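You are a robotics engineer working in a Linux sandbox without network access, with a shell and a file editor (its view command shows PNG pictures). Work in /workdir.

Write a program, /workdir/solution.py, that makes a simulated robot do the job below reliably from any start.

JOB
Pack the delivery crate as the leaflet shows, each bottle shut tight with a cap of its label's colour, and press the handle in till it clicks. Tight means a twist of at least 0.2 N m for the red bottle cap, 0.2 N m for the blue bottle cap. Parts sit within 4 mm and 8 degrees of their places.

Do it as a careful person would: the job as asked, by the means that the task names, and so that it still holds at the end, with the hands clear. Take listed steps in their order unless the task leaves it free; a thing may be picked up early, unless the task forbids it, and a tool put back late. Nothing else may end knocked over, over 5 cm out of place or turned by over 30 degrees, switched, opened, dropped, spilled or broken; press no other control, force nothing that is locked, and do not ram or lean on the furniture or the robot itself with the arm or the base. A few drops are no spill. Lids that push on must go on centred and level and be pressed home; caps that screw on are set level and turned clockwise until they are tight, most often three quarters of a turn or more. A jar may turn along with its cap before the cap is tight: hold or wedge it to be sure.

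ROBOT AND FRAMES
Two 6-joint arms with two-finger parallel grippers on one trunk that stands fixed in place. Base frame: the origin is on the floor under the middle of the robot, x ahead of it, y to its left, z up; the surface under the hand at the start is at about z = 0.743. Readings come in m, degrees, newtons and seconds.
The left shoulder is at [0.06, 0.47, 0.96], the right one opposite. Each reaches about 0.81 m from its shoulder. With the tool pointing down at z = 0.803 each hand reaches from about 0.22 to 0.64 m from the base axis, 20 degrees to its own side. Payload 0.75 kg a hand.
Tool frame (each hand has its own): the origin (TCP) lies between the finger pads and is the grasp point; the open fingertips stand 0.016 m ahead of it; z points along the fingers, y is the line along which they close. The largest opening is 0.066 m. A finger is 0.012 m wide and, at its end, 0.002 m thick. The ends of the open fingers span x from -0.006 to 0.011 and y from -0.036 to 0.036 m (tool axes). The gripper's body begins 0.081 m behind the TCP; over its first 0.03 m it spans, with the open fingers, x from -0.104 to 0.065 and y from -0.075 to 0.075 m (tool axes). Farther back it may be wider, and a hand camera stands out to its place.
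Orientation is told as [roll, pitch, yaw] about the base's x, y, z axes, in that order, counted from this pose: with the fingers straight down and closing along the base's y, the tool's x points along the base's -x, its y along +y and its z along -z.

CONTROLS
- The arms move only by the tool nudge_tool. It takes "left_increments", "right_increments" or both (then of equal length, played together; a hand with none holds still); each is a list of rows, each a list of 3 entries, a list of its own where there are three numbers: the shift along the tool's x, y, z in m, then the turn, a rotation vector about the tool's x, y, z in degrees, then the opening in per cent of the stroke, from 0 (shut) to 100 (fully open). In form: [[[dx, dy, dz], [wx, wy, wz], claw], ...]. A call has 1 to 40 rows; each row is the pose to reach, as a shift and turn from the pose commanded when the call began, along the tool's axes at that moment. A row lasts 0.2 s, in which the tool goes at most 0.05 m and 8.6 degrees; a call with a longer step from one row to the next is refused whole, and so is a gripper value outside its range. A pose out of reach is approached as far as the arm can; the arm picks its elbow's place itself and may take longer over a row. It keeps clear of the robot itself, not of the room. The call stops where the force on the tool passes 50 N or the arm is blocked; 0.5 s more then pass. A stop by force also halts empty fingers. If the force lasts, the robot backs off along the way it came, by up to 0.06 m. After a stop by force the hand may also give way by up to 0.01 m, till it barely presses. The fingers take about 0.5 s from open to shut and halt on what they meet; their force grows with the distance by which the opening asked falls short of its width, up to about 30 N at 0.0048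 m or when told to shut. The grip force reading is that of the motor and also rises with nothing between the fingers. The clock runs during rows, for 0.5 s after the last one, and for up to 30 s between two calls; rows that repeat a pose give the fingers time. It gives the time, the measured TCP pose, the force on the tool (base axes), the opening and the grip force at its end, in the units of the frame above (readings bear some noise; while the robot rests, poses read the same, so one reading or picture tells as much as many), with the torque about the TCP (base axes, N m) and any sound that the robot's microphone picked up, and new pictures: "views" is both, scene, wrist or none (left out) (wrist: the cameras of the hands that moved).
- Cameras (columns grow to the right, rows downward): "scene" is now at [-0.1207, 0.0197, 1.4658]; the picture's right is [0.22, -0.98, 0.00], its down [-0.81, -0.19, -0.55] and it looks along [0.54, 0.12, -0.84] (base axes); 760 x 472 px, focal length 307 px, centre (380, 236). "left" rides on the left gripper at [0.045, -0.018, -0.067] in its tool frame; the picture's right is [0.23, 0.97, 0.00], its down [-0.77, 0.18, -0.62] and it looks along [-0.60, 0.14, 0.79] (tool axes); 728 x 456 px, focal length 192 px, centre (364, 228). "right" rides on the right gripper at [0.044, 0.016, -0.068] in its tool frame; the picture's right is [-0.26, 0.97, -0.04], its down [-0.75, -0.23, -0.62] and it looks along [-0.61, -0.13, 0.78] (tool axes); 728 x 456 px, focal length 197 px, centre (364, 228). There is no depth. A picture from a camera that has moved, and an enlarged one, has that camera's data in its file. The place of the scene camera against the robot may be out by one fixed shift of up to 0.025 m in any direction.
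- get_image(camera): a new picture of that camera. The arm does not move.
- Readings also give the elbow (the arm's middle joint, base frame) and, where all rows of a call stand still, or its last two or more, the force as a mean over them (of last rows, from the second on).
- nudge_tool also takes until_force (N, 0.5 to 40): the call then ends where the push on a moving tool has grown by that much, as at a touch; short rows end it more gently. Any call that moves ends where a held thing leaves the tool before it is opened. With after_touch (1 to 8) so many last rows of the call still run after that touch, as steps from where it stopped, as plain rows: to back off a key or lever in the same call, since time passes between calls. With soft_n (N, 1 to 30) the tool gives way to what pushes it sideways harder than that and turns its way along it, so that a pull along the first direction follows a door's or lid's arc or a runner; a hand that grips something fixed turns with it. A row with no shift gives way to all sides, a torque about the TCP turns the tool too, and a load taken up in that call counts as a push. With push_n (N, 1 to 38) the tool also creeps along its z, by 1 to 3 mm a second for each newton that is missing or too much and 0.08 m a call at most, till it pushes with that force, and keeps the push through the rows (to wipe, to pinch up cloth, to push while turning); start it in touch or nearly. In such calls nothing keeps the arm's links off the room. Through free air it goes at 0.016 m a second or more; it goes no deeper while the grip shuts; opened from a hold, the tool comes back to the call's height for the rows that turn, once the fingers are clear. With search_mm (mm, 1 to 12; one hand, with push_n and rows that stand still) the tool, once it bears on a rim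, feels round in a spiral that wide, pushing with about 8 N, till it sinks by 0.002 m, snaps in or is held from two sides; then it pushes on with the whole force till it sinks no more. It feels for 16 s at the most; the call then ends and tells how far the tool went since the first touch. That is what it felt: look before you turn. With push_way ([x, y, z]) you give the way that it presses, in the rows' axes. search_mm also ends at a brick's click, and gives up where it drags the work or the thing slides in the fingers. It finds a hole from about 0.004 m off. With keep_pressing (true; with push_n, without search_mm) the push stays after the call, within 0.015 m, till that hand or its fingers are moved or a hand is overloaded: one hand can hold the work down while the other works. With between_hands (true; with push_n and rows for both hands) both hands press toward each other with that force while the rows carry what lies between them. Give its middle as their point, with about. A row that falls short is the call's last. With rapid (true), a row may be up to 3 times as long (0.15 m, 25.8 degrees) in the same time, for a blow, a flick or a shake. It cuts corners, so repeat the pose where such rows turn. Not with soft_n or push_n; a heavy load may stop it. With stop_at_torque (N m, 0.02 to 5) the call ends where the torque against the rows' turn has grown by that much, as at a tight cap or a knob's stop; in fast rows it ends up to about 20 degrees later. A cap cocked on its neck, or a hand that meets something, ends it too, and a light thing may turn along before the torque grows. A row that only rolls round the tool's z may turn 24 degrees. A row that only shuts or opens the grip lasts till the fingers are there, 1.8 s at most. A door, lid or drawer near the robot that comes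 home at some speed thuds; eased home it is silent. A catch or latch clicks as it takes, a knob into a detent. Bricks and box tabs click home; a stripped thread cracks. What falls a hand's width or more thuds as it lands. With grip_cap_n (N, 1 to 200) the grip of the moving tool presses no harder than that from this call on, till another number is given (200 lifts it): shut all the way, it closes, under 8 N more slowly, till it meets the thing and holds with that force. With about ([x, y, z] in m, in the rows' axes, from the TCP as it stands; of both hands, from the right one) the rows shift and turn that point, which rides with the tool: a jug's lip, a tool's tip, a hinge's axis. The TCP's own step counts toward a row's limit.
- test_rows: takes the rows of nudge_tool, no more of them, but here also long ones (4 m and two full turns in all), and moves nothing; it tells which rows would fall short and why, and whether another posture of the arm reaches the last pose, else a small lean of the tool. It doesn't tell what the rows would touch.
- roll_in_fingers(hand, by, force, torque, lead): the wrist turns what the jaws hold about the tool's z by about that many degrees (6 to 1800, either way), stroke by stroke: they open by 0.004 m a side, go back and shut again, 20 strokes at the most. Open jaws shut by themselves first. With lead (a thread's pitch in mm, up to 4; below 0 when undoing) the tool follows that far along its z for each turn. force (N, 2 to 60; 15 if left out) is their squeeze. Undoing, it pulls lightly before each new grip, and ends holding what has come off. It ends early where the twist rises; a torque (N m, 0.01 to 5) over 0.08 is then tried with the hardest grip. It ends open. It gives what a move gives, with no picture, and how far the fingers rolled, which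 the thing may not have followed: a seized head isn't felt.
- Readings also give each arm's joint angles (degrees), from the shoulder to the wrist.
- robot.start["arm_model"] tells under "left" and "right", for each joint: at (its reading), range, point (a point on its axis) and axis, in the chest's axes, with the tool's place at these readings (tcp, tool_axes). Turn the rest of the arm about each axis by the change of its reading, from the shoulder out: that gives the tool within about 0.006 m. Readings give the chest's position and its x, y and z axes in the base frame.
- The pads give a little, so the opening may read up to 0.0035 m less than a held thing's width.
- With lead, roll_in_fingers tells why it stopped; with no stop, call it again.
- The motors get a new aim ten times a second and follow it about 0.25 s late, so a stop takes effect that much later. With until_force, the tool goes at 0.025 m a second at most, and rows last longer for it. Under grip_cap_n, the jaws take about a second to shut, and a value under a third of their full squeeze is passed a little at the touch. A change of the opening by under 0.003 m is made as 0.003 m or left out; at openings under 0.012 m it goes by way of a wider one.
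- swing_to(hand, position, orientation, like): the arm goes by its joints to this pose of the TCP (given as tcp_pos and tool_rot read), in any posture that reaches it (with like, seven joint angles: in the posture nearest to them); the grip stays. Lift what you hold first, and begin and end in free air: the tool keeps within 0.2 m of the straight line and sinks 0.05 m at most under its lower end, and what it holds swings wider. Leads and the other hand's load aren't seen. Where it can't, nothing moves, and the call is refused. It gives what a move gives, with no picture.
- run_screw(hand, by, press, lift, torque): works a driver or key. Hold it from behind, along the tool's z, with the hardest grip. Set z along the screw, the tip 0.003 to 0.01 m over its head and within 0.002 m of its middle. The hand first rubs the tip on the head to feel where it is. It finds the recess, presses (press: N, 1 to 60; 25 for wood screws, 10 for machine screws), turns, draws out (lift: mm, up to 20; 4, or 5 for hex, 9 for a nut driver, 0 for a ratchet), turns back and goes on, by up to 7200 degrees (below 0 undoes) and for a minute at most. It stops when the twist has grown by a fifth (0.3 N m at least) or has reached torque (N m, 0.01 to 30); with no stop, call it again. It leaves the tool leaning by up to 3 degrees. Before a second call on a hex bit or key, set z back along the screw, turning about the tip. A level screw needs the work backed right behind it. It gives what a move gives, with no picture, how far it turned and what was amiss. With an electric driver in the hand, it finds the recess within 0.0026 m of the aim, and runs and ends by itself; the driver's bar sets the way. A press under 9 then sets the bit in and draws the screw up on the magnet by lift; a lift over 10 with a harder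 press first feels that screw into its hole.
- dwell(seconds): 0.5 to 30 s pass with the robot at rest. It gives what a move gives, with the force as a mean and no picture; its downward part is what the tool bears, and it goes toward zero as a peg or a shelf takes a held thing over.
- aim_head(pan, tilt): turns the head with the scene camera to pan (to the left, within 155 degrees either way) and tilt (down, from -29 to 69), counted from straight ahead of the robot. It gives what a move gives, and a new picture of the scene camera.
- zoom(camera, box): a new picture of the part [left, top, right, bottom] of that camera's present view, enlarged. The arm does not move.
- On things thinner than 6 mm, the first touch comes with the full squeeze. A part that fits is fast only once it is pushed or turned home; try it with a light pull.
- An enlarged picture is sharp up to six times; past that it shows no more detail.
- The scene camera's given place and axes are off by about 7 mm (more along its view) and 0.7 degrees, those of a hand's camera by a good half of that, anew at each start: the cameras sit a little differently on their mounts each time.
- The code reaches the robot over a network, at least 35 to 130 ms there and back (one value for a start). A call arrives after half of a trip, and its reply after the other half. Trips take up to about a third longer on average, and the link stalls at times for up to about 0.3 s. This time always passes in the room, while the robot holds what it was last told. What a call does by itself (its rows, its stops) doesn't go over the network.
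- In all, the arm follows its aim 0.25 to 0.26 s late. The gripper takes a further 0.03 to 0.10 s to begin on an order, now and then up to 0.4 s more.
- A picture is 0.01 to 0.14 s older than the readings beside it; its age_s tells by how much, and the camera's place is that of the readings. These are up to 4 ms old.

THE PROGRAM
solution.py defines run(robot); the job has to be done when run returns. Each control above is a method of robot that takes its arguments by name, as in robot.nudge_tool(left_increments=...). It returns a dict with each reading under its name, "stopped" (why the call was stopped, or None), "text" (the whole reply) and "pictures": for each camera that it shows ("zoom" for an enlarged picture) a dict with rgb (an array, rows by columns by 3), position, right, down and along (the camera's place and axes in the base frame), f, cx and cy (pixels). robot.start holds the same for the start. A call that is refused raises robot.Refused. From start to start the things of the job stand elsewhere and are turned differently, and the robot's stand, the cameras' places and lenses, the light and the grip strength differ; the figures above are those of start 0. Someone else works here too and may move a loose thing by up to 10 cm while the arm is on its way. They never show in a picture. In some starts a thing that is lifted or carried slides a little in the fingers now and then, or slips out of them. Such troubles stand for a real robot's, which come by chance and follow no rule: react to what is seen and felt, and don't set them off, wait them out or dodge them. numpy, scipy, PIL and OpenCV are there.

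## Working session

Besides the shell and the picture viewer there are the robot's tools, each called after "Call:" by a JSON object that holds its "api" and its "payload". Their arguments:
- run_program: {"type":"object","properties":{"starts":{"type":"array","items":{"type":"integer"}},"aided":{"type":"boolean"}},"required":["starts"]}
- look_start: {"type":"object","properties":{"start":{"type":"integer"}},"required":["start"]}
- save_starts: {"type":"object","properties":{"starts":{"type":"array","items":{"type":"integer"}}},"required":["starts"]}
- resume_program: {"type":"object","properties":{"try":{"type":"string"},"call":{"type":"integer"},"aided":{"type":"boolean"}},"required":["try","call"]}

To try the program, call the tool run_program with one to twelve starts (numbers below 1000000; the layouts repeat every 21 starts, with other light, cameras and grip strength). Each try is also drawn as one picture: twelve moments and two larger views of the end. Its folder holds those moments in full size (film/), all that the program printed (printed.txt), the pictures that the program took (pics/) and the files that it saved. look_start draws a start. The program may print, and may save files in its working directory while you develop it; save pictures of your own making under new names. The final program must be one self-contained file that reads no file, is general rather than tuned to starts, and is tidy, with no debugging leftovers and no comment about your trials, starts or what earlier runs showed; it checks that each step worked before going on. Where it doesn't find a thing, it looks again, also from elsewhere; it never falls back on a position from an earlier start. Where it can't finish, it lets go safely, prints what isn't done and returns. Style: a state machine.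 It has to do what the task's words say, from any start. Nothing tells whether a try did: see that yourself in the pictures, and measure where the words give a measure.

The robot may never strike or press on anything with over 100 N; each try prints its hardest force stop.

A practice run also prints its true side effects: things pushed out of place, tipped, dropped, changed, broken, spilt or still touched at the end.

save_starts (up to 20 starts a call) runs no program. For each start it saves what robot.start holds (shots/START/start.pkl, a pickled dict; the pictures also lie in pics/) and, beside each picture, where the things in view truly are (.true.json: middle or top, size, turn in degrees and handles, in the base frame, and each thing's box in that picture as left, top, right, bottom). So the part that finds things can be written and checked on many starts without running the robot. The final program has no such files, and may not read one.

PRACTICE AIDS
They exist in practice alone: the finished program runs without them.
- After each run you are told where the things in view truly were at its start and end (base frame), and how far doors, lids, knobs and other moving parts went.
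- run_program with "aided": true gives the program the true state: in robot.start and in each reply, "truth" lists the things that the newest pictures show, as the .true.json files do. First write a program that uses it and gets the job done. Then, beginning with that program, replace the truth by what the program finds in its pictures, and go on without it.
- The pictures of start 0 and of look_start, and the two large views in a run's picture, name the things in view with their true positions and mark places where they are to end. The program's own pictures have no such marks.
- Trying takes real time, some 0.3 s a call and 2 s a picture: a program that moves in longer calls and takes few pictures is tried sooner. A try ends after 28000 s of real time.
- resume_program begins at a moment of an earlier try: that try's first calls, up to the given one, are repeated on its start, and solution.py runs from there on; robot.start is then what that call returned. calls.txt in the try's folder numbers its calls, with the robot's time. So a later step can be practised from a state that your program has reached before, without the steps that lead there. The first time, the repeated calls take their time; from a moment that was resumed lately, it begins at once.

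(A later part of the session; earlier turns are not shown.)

View /workdir/runs/048_start4212/film.png

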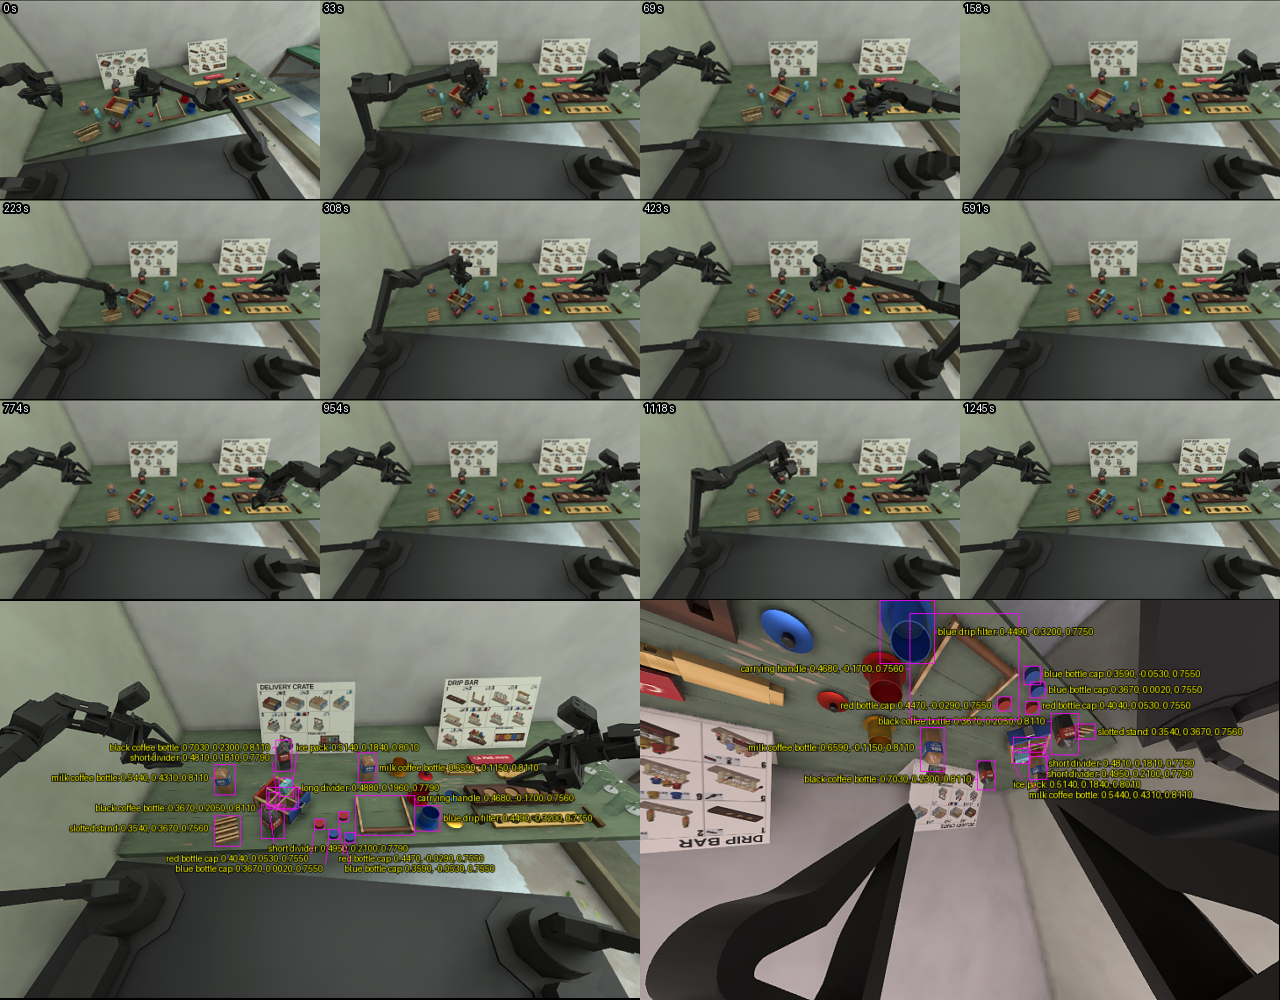

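View /workdir/runs/048_start4218/film.png

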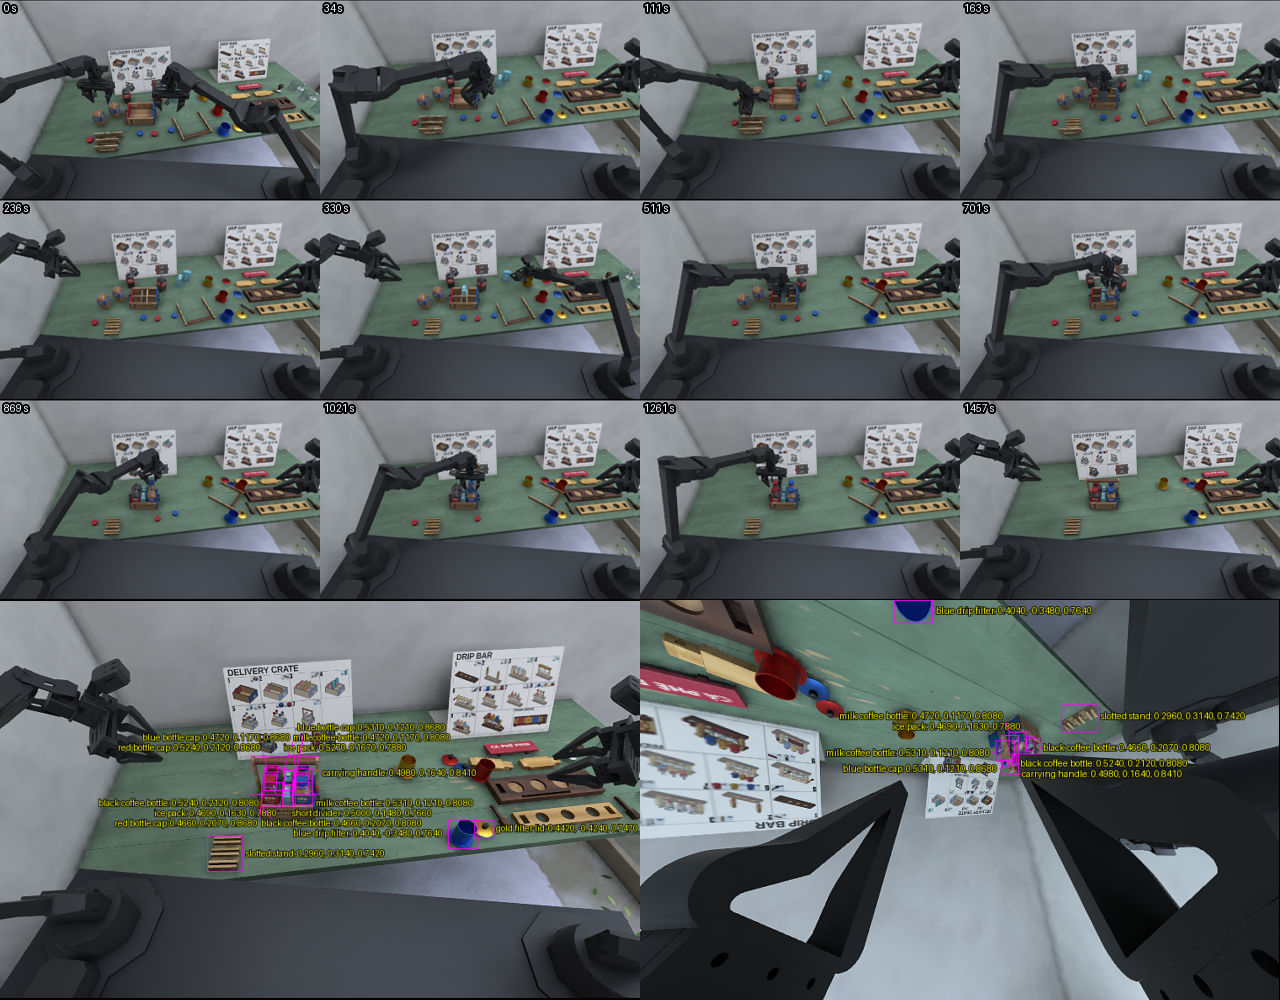

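View /workdir/runs/048_start4208/film.png

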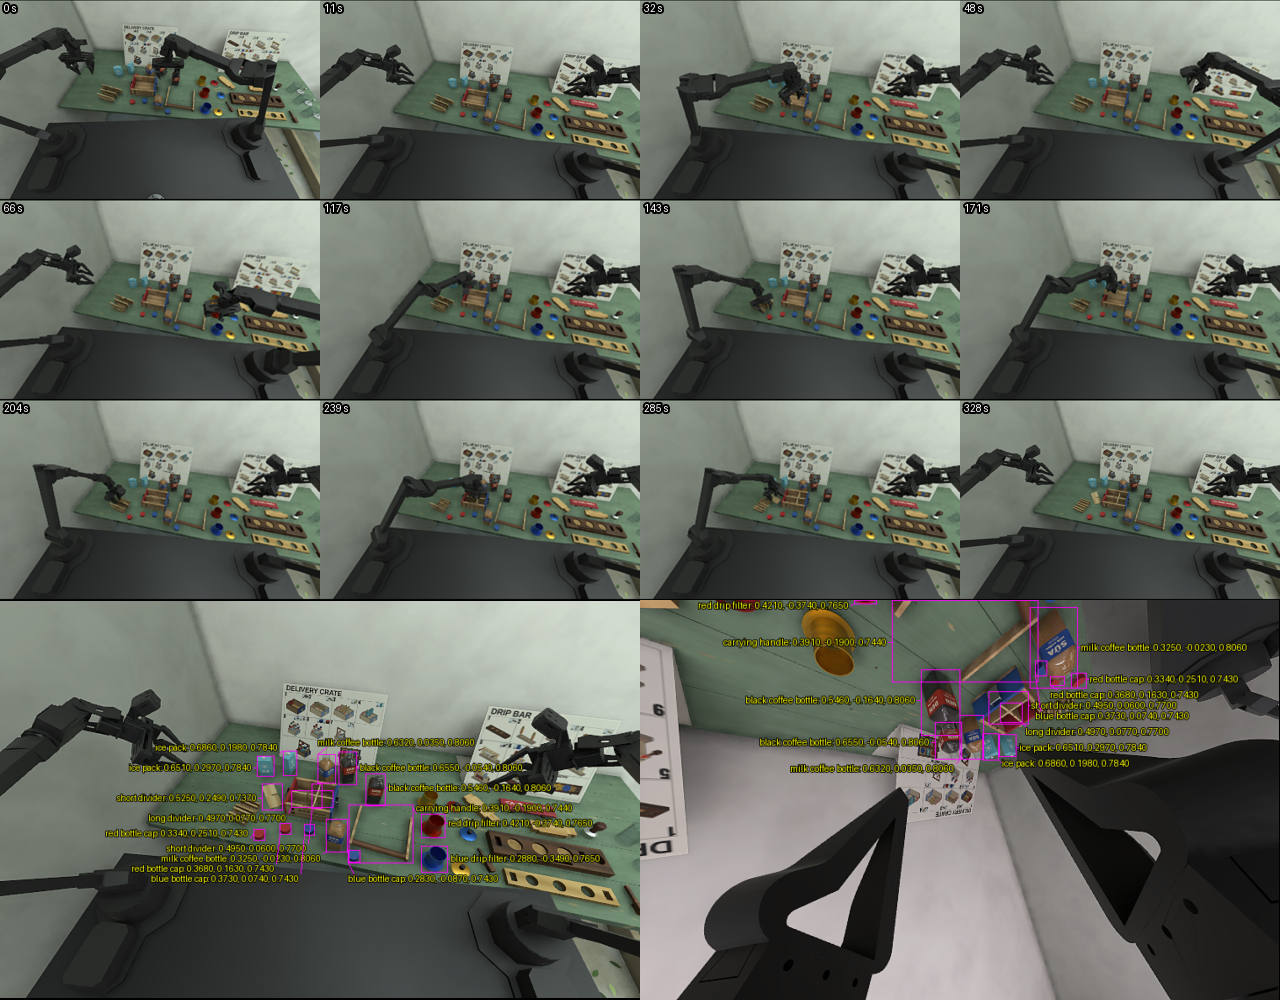

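```bash
cd /workdir && awk '$2>300 && $2<430' runs/048_start4212/calls.txt | awk '{printf "%s:%s:%s ", $1,$2,substr($4,1,4)}'; echo; ls runs/048_start4212/pics | grep png | sed -n 150,260p | tr '\n' ' '; cat tools/mont.py; cat runs/048_start4212/pics/$(ls runs/048_start4212/pics | grep json | sed -n 200p)
```

```text
254:301.0:nudg 255:302.2:nudg 256:303.3:dwel 257:303.4:zoom 258:303.7:zoom 259:303.8:get_ 260:308.4:nudg 261:309.5:dwel 262:309.6:zoom 263:309.7:zoom 264:309.8:get_ 265:311.7:nudg 266:312.7:nudg 267:314.3:nudg 268:315.4:dwel 269:315.5:zoom 270:315.6:zoom 271:315.7:get_ 272:317.9:nudg 273:319.1:nudg 274:320.3:nudg 275:321.5:nudg 276:322.6:dwel 277:322.7:zoom 278:322.8:zoom 279:322.9:get_ 280:324.6:nudg 281:325.9:nudg 282:327.4:nudg 283:328.6:dwel 284:328.6:zoom 285:328.8:zoom 286:328.9:get_ 287:329.8:zoom 288:329.9:get_ 289:330.2:get_ 290:333.1:swin 291:335.4:nudg 292:336.5:dwel 293:336.6:zoom 294:336.7:zoom 295:336.8:get_ 296:339.4:nudg 297:340.6:nudg 298:341.8:nudg 299:342.9:dwel 300:343.0:zoom 301:343.1:zoom 302:343.2:get_ 303:348.4:nudg 304:349.5:dwel 305:349.6:zoom 306:349.7:zoom 307:349.8:get_ 308:351.8:nudg 309:353.7:nudg 310:354.6:nudg 311:355.8:nudg 312:357.4:nudg 313:358.4:dwel 314:358.5:zoom 315:358.6:zoom 316:358.8:get_ 317:359.7:zoom 318:359.8:get_ 319:360.1:get_ 320:360.4:zoom 321:367.4:nudg 322:368.6:nudg 323:369.7:dwel 324:369.8:zoom 325:370.0:zoom 326:370.1:zoom 327:370.2:zoom 328:370.3:zoom 329:370.4:get_ 330:370.6:get_ 331:375.4:zoom 332:375.6:zoom 333:375.7:zoom 334:375.8:zoom 335:375.9:zoom 336:378.5:nudg 337:379.6:dwel 338:379.6:get_ 339:382.8:nudg 340:383.9:dwel 341:384.0:get_ 342:386.3:nudg 343:387.4:dwel 344:387.5:get_ 345:392.0:nudg 346:393.1:dwel 347:393.2:get_ 348:397.5:nudg 349:398.6:dwel 350:398.7:get_ 351:401.8:nudg 352:402.9:dwel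 353:403.1:get_ 354:407.0:nudg 355:409.4:nudg 356:410.5:dwel 357:410.6:get_ 358:413.7:nudg 359:414.8:dwel 360:415.0:get_ 361:417.4:nudg 362:418.5:dwel 363:418.6:get_ 364:423.3:nudg 365:424.4:dwel 366:424.5:get_ 367:428.9:nudg 
334_left.png 337_zoom.png 338_zoom.png 339_left.png 346_zoom.png 347_zoom.png 348_left.png 349_zoom.png 350_left.png 352_right.png 353_zoom.png 357_zoom.png 358_zoom.png 359_zoom.png 360_zoom.png 361_zoom.png 362_left.png 363_right.png 364_zoom.png 365_zoom.png 366_zoom.png 367_zoom.png 368_zoom.png 372_left.png 375_left.png 378_left.png 381_left.png 384_left.png 388_left.png 392_right.png 395_right.png 398_right.png 402_right.png 405_right.png 408_right.png 411_zoom.png 412_zoom.png 413_zoom.png 414_zoom.png 415_zoom.png 416_left.png 417_right.png 418_zoom.png 420_zoom.png 421_zoom.png 422_zoom.png 423_zoom.png 426_left.png 429_left.png 432_left.png 435_left.png 438_left.png 442_left.png 446_right.png 449_right.png 452_right.png 455_right.png 459_right.png 462_right.png 465_zoom.png 466_left.png 467_right.png 468_zoom.png 469_zoom.png 470_zoom.png 471_zoom.png 472_zoom.png 473_left.png 474_right.png 475_zoom.png 476_zoom.png 477_zoom.png 478_zoom.png 479_zoom.png 482_left.png 486_left.png 489_left.png 492_left.png 495_left.png 498_left.png 502_right.png 506_right.png 509_right.png 512_right.png 515_right.png 518_right.png 522_zoom.png 523_zoom.png 524_zoom.png 525_zoom.png 526_zoom.png 527_left.png 528_right.png 529_zoom.png 530_zoom.png 531_zoom.png 532_zoom.png 533_zoom.png 536_left.png 539_left.png 542_left.png 545_left.png 548_left.png 552_left.png 556_right.png 559_right.png 562_right.png 565_right.png 568_right.png 571_right.png 575_zoom.png import sys,cv2,numpy as np
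# usage: mont.py out cols scale files...
out,cols,sc=sys.argv[1],int(sys.argv[2]),float(sys.argv[3])
ims=[]
for f in sys.argv[4:]:
    im=cv2.imread(f)
    im=cv2.resize(im,None,fx=sc,fy=sc,interpolation=cv2.INTER_AREA if sc<1 else cv2.INTER_CUBIC)
    cv2.putText(im,f.split('/')[-1][:-4],(3,12),0,0.4,(0,255,255),1)
    ims.append(im)
h=max(i.shape[0] for i in ims);w=max(i.shape[1] for i in ims)
ims=[cv2.copyMakeBorder(i,0,h-i.shape[0],0,w-i.shape[1],0) for i in ims]
while len(ims)%cols: ims.append(np.zeros_like(ims[0]))
cv2.imwrite(out,np.vstack([np.hstack(ims[i:i+cols]) for i in range(0,len(ims),cols)]))
{"position": [0.3259, 0.0822, 1.0497], "right": [0.4947, 0.8644, -0.0909], "down": [0.3123, -0.0792, 0.9467], "along": [0.8111, -0.4967, -0.309], "f": 209.0, "cx": 364.0, "cy": 228.0, "age_s": 0.042}
```

```bash
cd /workdir && cat src/planner.py
```

```text
# ---------------------------------------------------------------- planning

@dataclass
class Pinch:
    """Where the pads may take a shape (mm): the point between them, the way they close, the width there, and what speaks against it."""
    point: tuple
    way: np.ndarray
    width: float
    cost: float = 0.0
    bite: float = 7.0


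def around(point, diameter, cost=0.0):
    return [Pinch(point, rot(Z * angle * DEG) @ X, diameter, cost) for angle in range(0, 180, 15)]


BY_THE_EDGES = [Pinch((x, 0, 24), Z, 48, 4 - bite / 4, bite) for x in (-42, -9, 9, 42) for bite in (-0.5, 1.5, 5)]
PINCHES = {LONG_DIVIDER: [Pinch((x, 0, z), Y, 6, abs(x) / 80 + (z > 35)) for x in (0, -38, 38) for z in (35, 42)] + BY_THE_EDGES,
           SHORT_DIVIDER: [Pinch((x, 0, z), Y, 6, abs(x) / 80 + (z > 35)) for x in (-24, 24, -36, 36) for z in (35, 42)] + BY_THE_EDGES,
           ICE_PACK: [Pinch((x, 0, z), rot(Z * skew * DEG) @ Y, 25.6, abs(skew) / 10 + abs(x) / 12)
                      for x, z in ((0, 73), (-12, 76), (12, 76)) for skew in (0, -12, 12, -24, 24, -35, 35)]
           + [Pinch((0, 0, 73), rot(Z * skew * DEG) @ X, 53.6, 0.5 + abs(skew) / 10) for skew in (0, -12, 12)],
           HANDLE: [Pinch((0, 0, 161.3), rot(X * lean * DEG) @ Y, 19.7, 0, 14) for lean in range(-30, 31, 15)]
           + [Pinch((x, 0, 161.3), Z, 19.7, 2, 6) for x in (0, -35, 35)] + [Pinch((x, 0, 115), X, 8.5, 2.5, 5) for x in (-91.8, 91.8)],
           CRATE: [Pinch((0, y, 54), Y, 11.4) for y in (-64.2, 64.2)]
           + [Pinch((x, y, 54), X, 11.1) for x in (-81.3, 81.3) for y in (-35, 35)],
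           **{shape: around((0, 0, 126), 30) + [Pinch((0, 0, 68), way, 53.7, 2.5, 4) for way in (X, Y)] for shape in BOTTLE.values()},
           **{shape: around((0, 0, 11), 35.4) + around((0, 0, 5), 35.4, 2) for shape in CAP.values()}}
REACH, STANDOFF, CAP_OPENING = 0.598, 0.05, 0.05
COMMON_GROUND, MEETING_POINT = (0.35, 0.0), (0.30, 0.0, 1.02)


@dataclass(eq=False)
class Grip:
    """A hand's pose T in a thing's frame."""
    arm: Arm
    T: np.ndarray
    width: float
    cost: float
    opening: float = STROKE


@dataclass
class Carry:
    """A thing, its grip and the frame that it is brought to; there the other hand may take it over."""
    thing: Body
    grip: Grip
    goal: Frame
    cost: float
    onward: "Carry" = None


def pinch_point(thing):
    return np.multiply(PINCHES[thing.shape][0].point, MM)


def strain(arm, poses, *rises):
    """What it costs an arm to hold these poses, and so much above them; without bound where it cannot."""
    worst = 0
    for rise in rises:
        q = arm.joints(pose(Z * rise) @ poses)
        room = np.minimum(q - JOINT_LOW, JOINT_HIGH - q)
        cost = np.exp(-np.abs(room) / (12 * DEG)).sum(-1) + 0.2 * q[..., 3] ** 2 + 0.03 * q[..., 5] ** 2
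        worst = np.maximum(worst, np.where(room.min(-1) > 0, cost, np.inf))
    return worst + 1.5 * (1 + poses[..., 2, 2])


def backed_off(T, distance):
    return T @ pose(-Z * distance)


def crowding(gap):
    return math.inf if gap < 0.5 * MM else 1.5 * math.exp(-gap / (4 * MM))


def can_meet(a, b):
    """Whether one hand may take a thing from the other: the wrists apart, and the fingers apart or crosswise."""
    def apart(z):
        return norm((a.T - b.T) @ (0, 0, z, 1))

    return a.arm is not b.arm and apart(-0.1) > 0.14 and (apart(0.01) > 0.024 or apart(-0.1) > 0.2 and abs(a.T[:, 1] @ b.T[:, 1]) < 0.2)


def cheapest(bounds, checked):
    """Check the entries of a table of least costs in their order, for a while; gives the best carry that the checks yield."""
    best, patience = None, 400
    for index in zip(*np.unravel_index(np.argsort(bounds, axis=None), bounds.shape)):
        if bounds[index] >= (best.cost if best else math.inf) or patience < 0:
            break
        carry = checked(bounds[index], *index)
        if carry:
            patience -= 8 if best else 1
            best = carry if carry.cost < (best.cost if best else math.inf) else best
    return best


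class Planner:
    """Chooses arms, grips and ways through the air."""

    def __init__(self, place):
        self.place, self.failed = place, []

    def grips_for(self, thing):
        grips, angles = [], range(0, 360, 5 if thing.shape in CAP.values() else 10)
        for pinch, sign, angle in itertools.product(PINCHES[thing.shape], (-1, 1), angles):
            way = sign * pinch.way
            along = rot(way * angle * DEG) @ (X if abs(way[2]) > 0.1 else Z)
            T = pose(np.multiply(pinch.point, MM * thing.scale), np.c_[np.cross(way, along), way, along]) @ pose(pinch.bite * MM * Z - TIP)
            lever = norm((thing.point(np.multiply(pinch.point, MM)) - thing.middle)[:2])
            cost = pinch.cost + (230 * lever * thing.shape.mass) ** 2
            grips += [Grip(arm, T, pinch.width * MM * thing.scale, cost) for arm in self.place.rig.arms]
        for grip, carry in itertools.product(grips, self.failed):
            grip.cost += 1.5 * (carry.thing.shape is thing.shape and carry.grip.arm is grip.arm and norm(carry.grip.T - grip.T) < 0.4)
        return grips

    def reaching(self, grips, frames, *rises):
        """The strain of each grip on a thing in each frame; without bound where the hand would be in the table."""
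        costs, places = np.empty((len(grips), len(frames))), np.array([frame.pose for frame in frames]).reshape(-1, 4, 4)
        corners = np.vstack([part.point(part.shape.corners) for part in self.place.rig.left.gripper(Frame(np.eye(4)), 0.03)])
        for arm in self.place.rig.arms:
            rows = [k for k, grip in enumerate(grips) if grip.arm is arm]
            poses = places @ np.array([grips[k].T for k in rows]).reshape(-1, 1, 4, 4)
            lowest = (poses[..., 2, :3] @ corners[ConvexHull(corners).vertices].T).min(-1) + poses[..., 2, 3]
            costs[rows] = np.where(lowest > self.place.table.T[2, 3], strain(arm, poses, *rises), np.inf)
        return costs

    def within_reach(self, thing, frames, *rises):
        """The grips that reach a thing in some of the frames, and their costs in each."""
        grips = self.grips_for(thing)
        costs = self.reaching(grips, frames, *rises) + [[grip.cost] for grip in grips]
        rows = np.flatnonzero(np.isfinite(costs).any(1))
        return [grips[k] for k in rows], costs[rows]

    def hand_gap(self, arm, T, opening, obstacles):
        """The gap around an open hand that comes up to T to take or leave a thing."""
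        gap = math.inf
        for distance in (0, 0.02, STANDOFF):
            if gap > 0:
                gap = min(gap, self.place.clearance(arm.gripper(Frame(backed_off(T, distance)), opening), obstacles))
        return gap

    def taking(self, thing, grip, obstacles):
        """The cost of the crowding around a grip; sets the opening to come with."""
        T, best = thing.pose @ grip.T, math.inf
        if grip.width < STROKE - 6 * MM and min(thing.gap(part) for part in grip.arm.gripper(Frame(T), STROKE)) > 1 * MM:
            for opening in np.minimum(STROKE, grip.width + np.array([0.024, 0.014, 0.008, 0.036])):
                play = min([(opening - grip.width) / 2] + [thing.gap(part) for part in grip.arm.gripper(Frame(T), opening)[:2]])
                if crowding(play) + 0.1 < best:
                    cost = crowding(play) + crowding(self.hand_gap(grip.arm, T, opening, obstacles))
                    best, grip.opening = min((best, grip.opening), (cost, opening))
        return best

    def leaving(self, thing, grip, frame):
        return crowding(self.hand_gap(grip.arm, frame.pose @ grip.T, grip.width + 0.008, self.place.obstacles(thing)))

    def free_grips(self, thing, obstacles):
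        """Some grips that reach a thing among these obstacles, the easiest first."""
        grips, costs = self.within_reach(thing, [thing], 0, 0.03)
        return (grips[k] for k in np.argsort(costs[:, 0])[:400] if self.taking(thing, grips[k], obstacles) < 1.5)

    def carry(self, thing, goals, drop, extra_costs=0.0):
        """The best way to bring a thing plumb down by drop into one of the goal frames, or None."""
        grips, costs = self.within_reach(thing, [thing], 0, 0.03)
        taking = functools.cache(lambda g: self.taking(thing, grips[g], self.place.obstacles(thing)))

        def checked(cost, g, k):
            return taking(g) < math.inf and Carry(thing, grips[g], goals[k], cost + taking(g) + self.leaving(thing, grips[g], goals[k]))

        return cheapest(costs + self.reaching(grips, goals, 0, drop) + extra_costs, checked)

    def relay(self, thing, goals, drop, in_air):
        """The best way to one of the goals with a change of grip, on the table or from hand to hand; or None."""
        firsts, takes = self.within_reach(thing, [thing], 0, 0.03)
        seconds, puts = self.within_reach(thing, goals, 0, drop)
        if in_air:
            turns = Rotation.random(600, random_state=0).as_matrix()
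            spots, tolls = [Frame(pose(MEETING_POINT, R) @ pose(-thing.shape.middle * thing.scale)) for R in turns], np.zeros(600)
            there, onward = (0.4 * self.reaching(grips, spots, 0) for grips in (firsts, seconds))
        else:
            spots, tolls = self.place.free_spots(thing, pinch_point(thing), COMMON_GROUND)
            there, onward = (self.reaching(grips, spots, 0, 0.03) for grips in (firsts, seconds))
        taking = functools.cache(lambda g: self.taking(thing, firsts[g], self.place.obstacles(thing)))
        leaving = functools.cache(lambda grip, frame: self.leaving(thing, grip, frame))

        def checked(_, g, h):
            goal, s = goals[puts[h].argmin()], (there[g] + onward[h] + tolls).argmin()
            cost = takes[g, 0] + there[g, s] + tolls[s] + onward[h, s] + puts[h].min() + taking(g) + leaving(seconds[h], goal) + 1
            if cost == math.inf:
                return None
            change = leaving(firsts[g], spots[s]) + leaving(seconds[h], spots[s])
            tolls[s] += min(change, 3) / 10
            if not in_air:
                return Carry(thing, firsts[g], spots[s], cost + change)
            seconds[h].opening = min(STROKE, seconds[h].width + 0.024)
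            giver = firsts[g].arm.gripper(Frame(firsts[g].T, spots[s]), firsts[g].width + 0.02)
            change += 3 * crowding(self.hand_gap(seconds[h].arm, spots[s].pose @ seconds[h].T, seconds[h].opening, giver) - 6 * MM)
            return Carry(thing, firsts[g], spots[s], cost + change, Carry(thing, seconds[h], goal, 0))

        costs = np.array([(row + tolls + onward).min(1, initial=math.inf) for row in there]).reshape(len(firsts), len(seconds))
        if in_air:
            costs += [[0 if can_meet(a, b) else math.inf for b in seconds] for a in firsts] or 0
        return cheapest(costs + takes + puts.min(1), checked)

    def shift_crate(self, thing):
        """The best way to move the crate a little farther from a thing, or None."""
        crate, spots = self.place.crate, self.place.crate_shifts()
        gains = np.array([spot.gap(thing, 0.3) for spot in spots]) - crate.gap(thing, 0.3)
        return self.carry(crate, spots, 0.02, np.where(gains > 5 * MM, -80 * gains, np.inf))

    def set_aside(self, thing, avoided):
        """The best way to bring a thing onto a free spot away from some bodies, or None."""
        spots, tolls = self.place.free_spots(thing, pinch_point(thing), np.add(COMMON_GROUND, (0, 0.5 * thing.middle[1])))
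        apart = np.array([min(norm((spot.pose[:3, 3] - body.middle)[:2]) - body.radius for body in avoided) for spot in spots])
        return self.carry(thing, spots, 0.02, tolls + 8 * np.exp(-apart / 0.06))

    def make_room(self, thing, movable):
        """A carry that takes away one of the fewest movable things that keep the hands from a thing, or None."""
        options = []
        for grip in self.free_grips(thing, self.place.obstacles(thing, *movable)):
            hands = [Frame(backed_off(thing.pose @ grip.T, distance)) for distance in (0, 0.02, STANDOFF)]
            room = [part for hand in hands for part in grip.arm.gripper(hand, grip.width + 0.014)]
            options.append(([other for other in movable if min(other.gap(part) for part in room) < 5 * MM], room))
        for blockers, room in sorted(options, key=lambda option: len(option[0]))[:8]:
            for other in blockers:
                if carry := self.shift_crate(thing) if other.shape is CRATE else self.set_aside(other, room):
                    return carry
        return None

    def fetch(self, thing):
        """The best way to bring a thing onto a spot near both arms, or None."""
        spots, tolls = self.place.free_spots(thing, thing.shape.middle, COMMON_GROUND)
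        far = [max(norm(apply(spot.pose, thing.shape.middle) - arm.shoulder) for arm in self.place.rig.arms) for spot in spots]
        return self.carry(thing, spots, 0.02, tolls + 50 * np.maximum(0, np.subtract(far, 0.56)))

    def put_back(self, arm):
        """A way to put a held thing down on the table."""
        thing, grip = arm.load, Grip(arm, inverse(arm.load.T), arm.width + 3 * MM, 0)
        spots, tolls = self.place.free_spots(thing, pinch_point(thing), np.add(COMMON_GROUND, (0, 0.4 * arm.shoulder[1])))
        carry = cheapest(self.reaching([grip], spots, 0, 0.02)[0] + tolls,
                         lambda cost, k: Carry(thing, grip, spots[k], cost + self.leaving(thing, grip, spots[k])))
        if not carry:
            raise Setback(f"there is no place to put the {thing.shape.name} down")
        return carry

    def stroke(self, cap):
        """An arm, its hand's first pose from a cap's middle and the degrees of a clockwise stroke: as long and as upright as can be."""
        best, point = (math.inf, None), cap.point(pinch_point(cap))
        for tilt, sign, arm in itertools.product((0, 10, 15, 20, 25, 30, 35, 40, 45), (1, -1), self.place.rig.arms):
            if tilt / 15 + 0.7 >= best[0]:
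                break
            turns = np.array([pose(rotation=tool_axes(-heading * DEG, sign * tilt * DEG)) @ pose(-PAD) for heading in range(0, 360, 10)])
            poses, obstacles = pose(point) @ turns, self.place.obstacles(cap, cap.parent)
            costs, rolls = strain(arm, poses, 0, 0.025), arm.joints(poses)[:, 5]
            for k in np.flatnonzero(np.isfinite(costs)):
                costs[k] += crowding(self.place.clearance(arm.gripper(Frame(poses[k]), CAP_OPENING), obstacles) - 3 * MM)
            for first, count in itertools.product(range(36), range(4, 19)):
                rows = (first + np.arange(count + 1)) % 36
                cost = tilt / 15 + 12 / count + costs[rows].max()
                if cost < best[0] and np.abs(np.diff(rolls[rows])).max() < 1:
                    best = cost, arm, turns[first], 10 * count
        if best[1] is None:
            raise Setback(f"no hand can turn the {cap.shape.name}")
        return best[1:]

    def push(self, thing, point, opening):
        """An arm, and the pose in a thing's frame in which its fingertips, astride its x, rest on a point of it."""
        leans = itertools.product(range(-60, 61, 10), range(-20, 21, 10), (0, math.pi))
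        touches = np.array([pose(point, rot(X * aside * DEG) @ tool_axes(heading, tilt * DEG)) @ pose(-TIP)
                            for tilt, aside, heading in leans])
        options = [(cost + 2 * abs(touch[1, 2]), arm, touch) for arm in self.place.rig.arms
                   for cost, touch in zip(strain(arm, thing.pose @ touches, -0.02, 0.02), touches)]
        for cost, arm, touch in sorted(options, key=lambda option: option[0]):
            if cost < math.inf and self.hand_gap(arm, thing.pose @ touch, opening, self.place.obstacles(thing)) > 4 * MM:
                return arm, touch
        raise Setback(f"no hand can press the {thing.shape.name}")

    def gap_at(self, arm, q, obstacles):
        hand = Frame(arm.tool(q))
        movers = arm.gripper(hand, max(arm.width, arm.opening)) + arm.limbs(q)[1:]
        if arm.load:
            movers.append(Body(arm.load.shape, arm.load.T, hand, arm.load.scale))
        return self.place.clearance(movers, obstacles)

    def lift_off(self, arm):
        """Poses that lift a load. One that may be too far out for the shoulder is first drawn in low, where the table can help."""
        def is_free(T):
            return strain(arm, T, 0) < math.inf and self.gap_at(arm, arm.joints(T), obstacles) >= room

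        start, obstacles = shifted(arm.hand.T, 0.01 * Z), self.place.obstacles(arm.load)
        room = min(8 * MM, self.gap_at(arm, arm.joints(start), obstacles))
        poses, inward = [start], unit((arm.shoulder - start[:3, 3]) * (1, 1, 0))
        if room > 2 * MM and arm.torques(arm.q)[1] > EASY_TORQUE:
            for way in (rot(Z * heading * DEG) @ inward for heading in range(-75, 76, 15)):
                poses += itertools.takewhile(is_free, (shifted(start, way * distance * MM) for distance in range(10, 121, 10)))
        best = min(poses, key=lambda T: max(arm.torques(arm.joints(T))[1], EASY_TORQUE) + 2 * norm(T - start))
        return [start, best] * (best is not start) + [shifted(best, 0.015 * Z)]

    def landing(self, arm):
        """The hand's pose, plumb under the present one, in which it or its load first meets something."""
        T, obstacles = arm.hand.T, self.place.obstacles(arm.load)
        while self.gap_at(arm, arm.joints(T), obstacles) > 0:
            T = shifted(T, -2 * MM * Z)
        return T

    def route(self, arm, end):
        """Joint angles that lead the arm through free air to those of end, with as much room around it as there is."""
        for room in (12 * MM, 7 * MM, 3 * MM):
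            if path := self.route_with(arm, end, room):
                return path
        raise Setback(f"the {arm.side} arm has no free way")

    def route_with(self, arm, end, room):
        """A route no higher than needed that keeps this room except near its ends, and keeps bottles upright; or None."""
        def rising(q, level, retreat):
            """Corners from q up to a level: plumb as far as the arm reaches, then toward the shoulder."""
            T = arm.tool(q)
            wrist = apply(T, -HAND * Z) - arm.linkage.base
            radius, rise = norm(wrist[:2]), max(0, level - T[2, 3])
            plumb = np.clip(math.sqrt(max(0, REACH ** 2 - radius ** 2)) - wrist[2], 0, rise)
            needed = max(0, radius - math.sqrt(REACH ** 2 - (wrist[2] + rise) ** 2))
            moves = (plumb, 0), (rise, needed), (rise, max(needed, min(retreat, radius - 0.25)))
            return [arm.joints(shifted(T, Z * up - unit(wrist * (1, 1, 0)) * back)) for up, back in moves]

        obstacles, legs = self.place.obstacles(arm.load) + self.place.rig.other(arm).parts(), {}
        ends = [(arm.tool(q)[:3, 3], self.gap_at(arm, q, obstacles)) for q in (arm.q, end)]
        may_spill = arm.load and arm.load.shape in BOTTLE.values() and lean_of(arm.load.pose) < 12 * DEG

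        def is_free(q):
            wanted = min(gap - 4.5 * MM + room / 4 + 0.08 * norm((arm.tool(q)[:3, 3] - point) * (1, 1, 0.1)) for point, gap in ends)
            tipped = may_spill and lean_of(arm.tool(q) @ arm.load.T) > 15 * DEG
            return not tipped and self.gap_at(arm, q, obstacles) >= min(wanted, room)

        def leg(a, b):
            key = tuple(np.r_[a, b].round(4))
            if key not in legs:
                legs[key] = None
                for move in (arm.swing, arm.sweep):
                    steps = move(a, b, 0.012)
                    if steps and all(is_free(q) for k in (2, 0, 1, 3) for q in steps[k::4]):
                        legs[key] = steps[::-3][::-1] + [b]
                        break
            return legs[key]

        lowest = min(point[2] for point, _ in ends)
        for retreat, level in itertools.product((0, 0.08, 0.2), np.arange(lowest, max(1.15, lowest + 0.1), 0.02)):
            corners = np.array(rising(arm.q, level, retreat) + rising(end, level, retreat)[::-1])
            corners = [arm.q, *corners.clip(JOINT_LOW - 2 * DEG, JOINT_HIGH + 2 * DEG), end]
            pairs = [(a, b) for a, b in zip(corners, corners[1:]) if np.abs(a - b).max() > 1e-4]
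            if all(leg(a, b) for a, b in pairs):
                return [q for a, b in pairs for q in leg(a, b)] or [end]
        return None
```

```bash
cd /workdir && ls runs/048_start4212/pics | grep png | awk -F_ '$1>=285 && $1<=335' | tr '\n' ' '; P=runs/048_start4212/pics; python3 tools/mont.py tmp/n1.jpg 4 0.5 $(ls $P | grep png | awk -F_ -v p=$P '$1>=298 && $1<=322 {print p"/"$0}')
```

```text
286_zoom.png 287_zoom.png 288_left.png 292_zoom.png 293_zoom.png 294_left.png 299_zoom.png 300_zoom.png 301_left.png 307_zoom.png 308_zoom.png 309_left.png 315_zoom.png 316_zoom.png 317_left.png 318_zoom.png 319_left.png 320_right.png 324_zoom.png 325_zoom.png 326_left.png 332_zoom.png 333_zoom.png 334_left.png 
```

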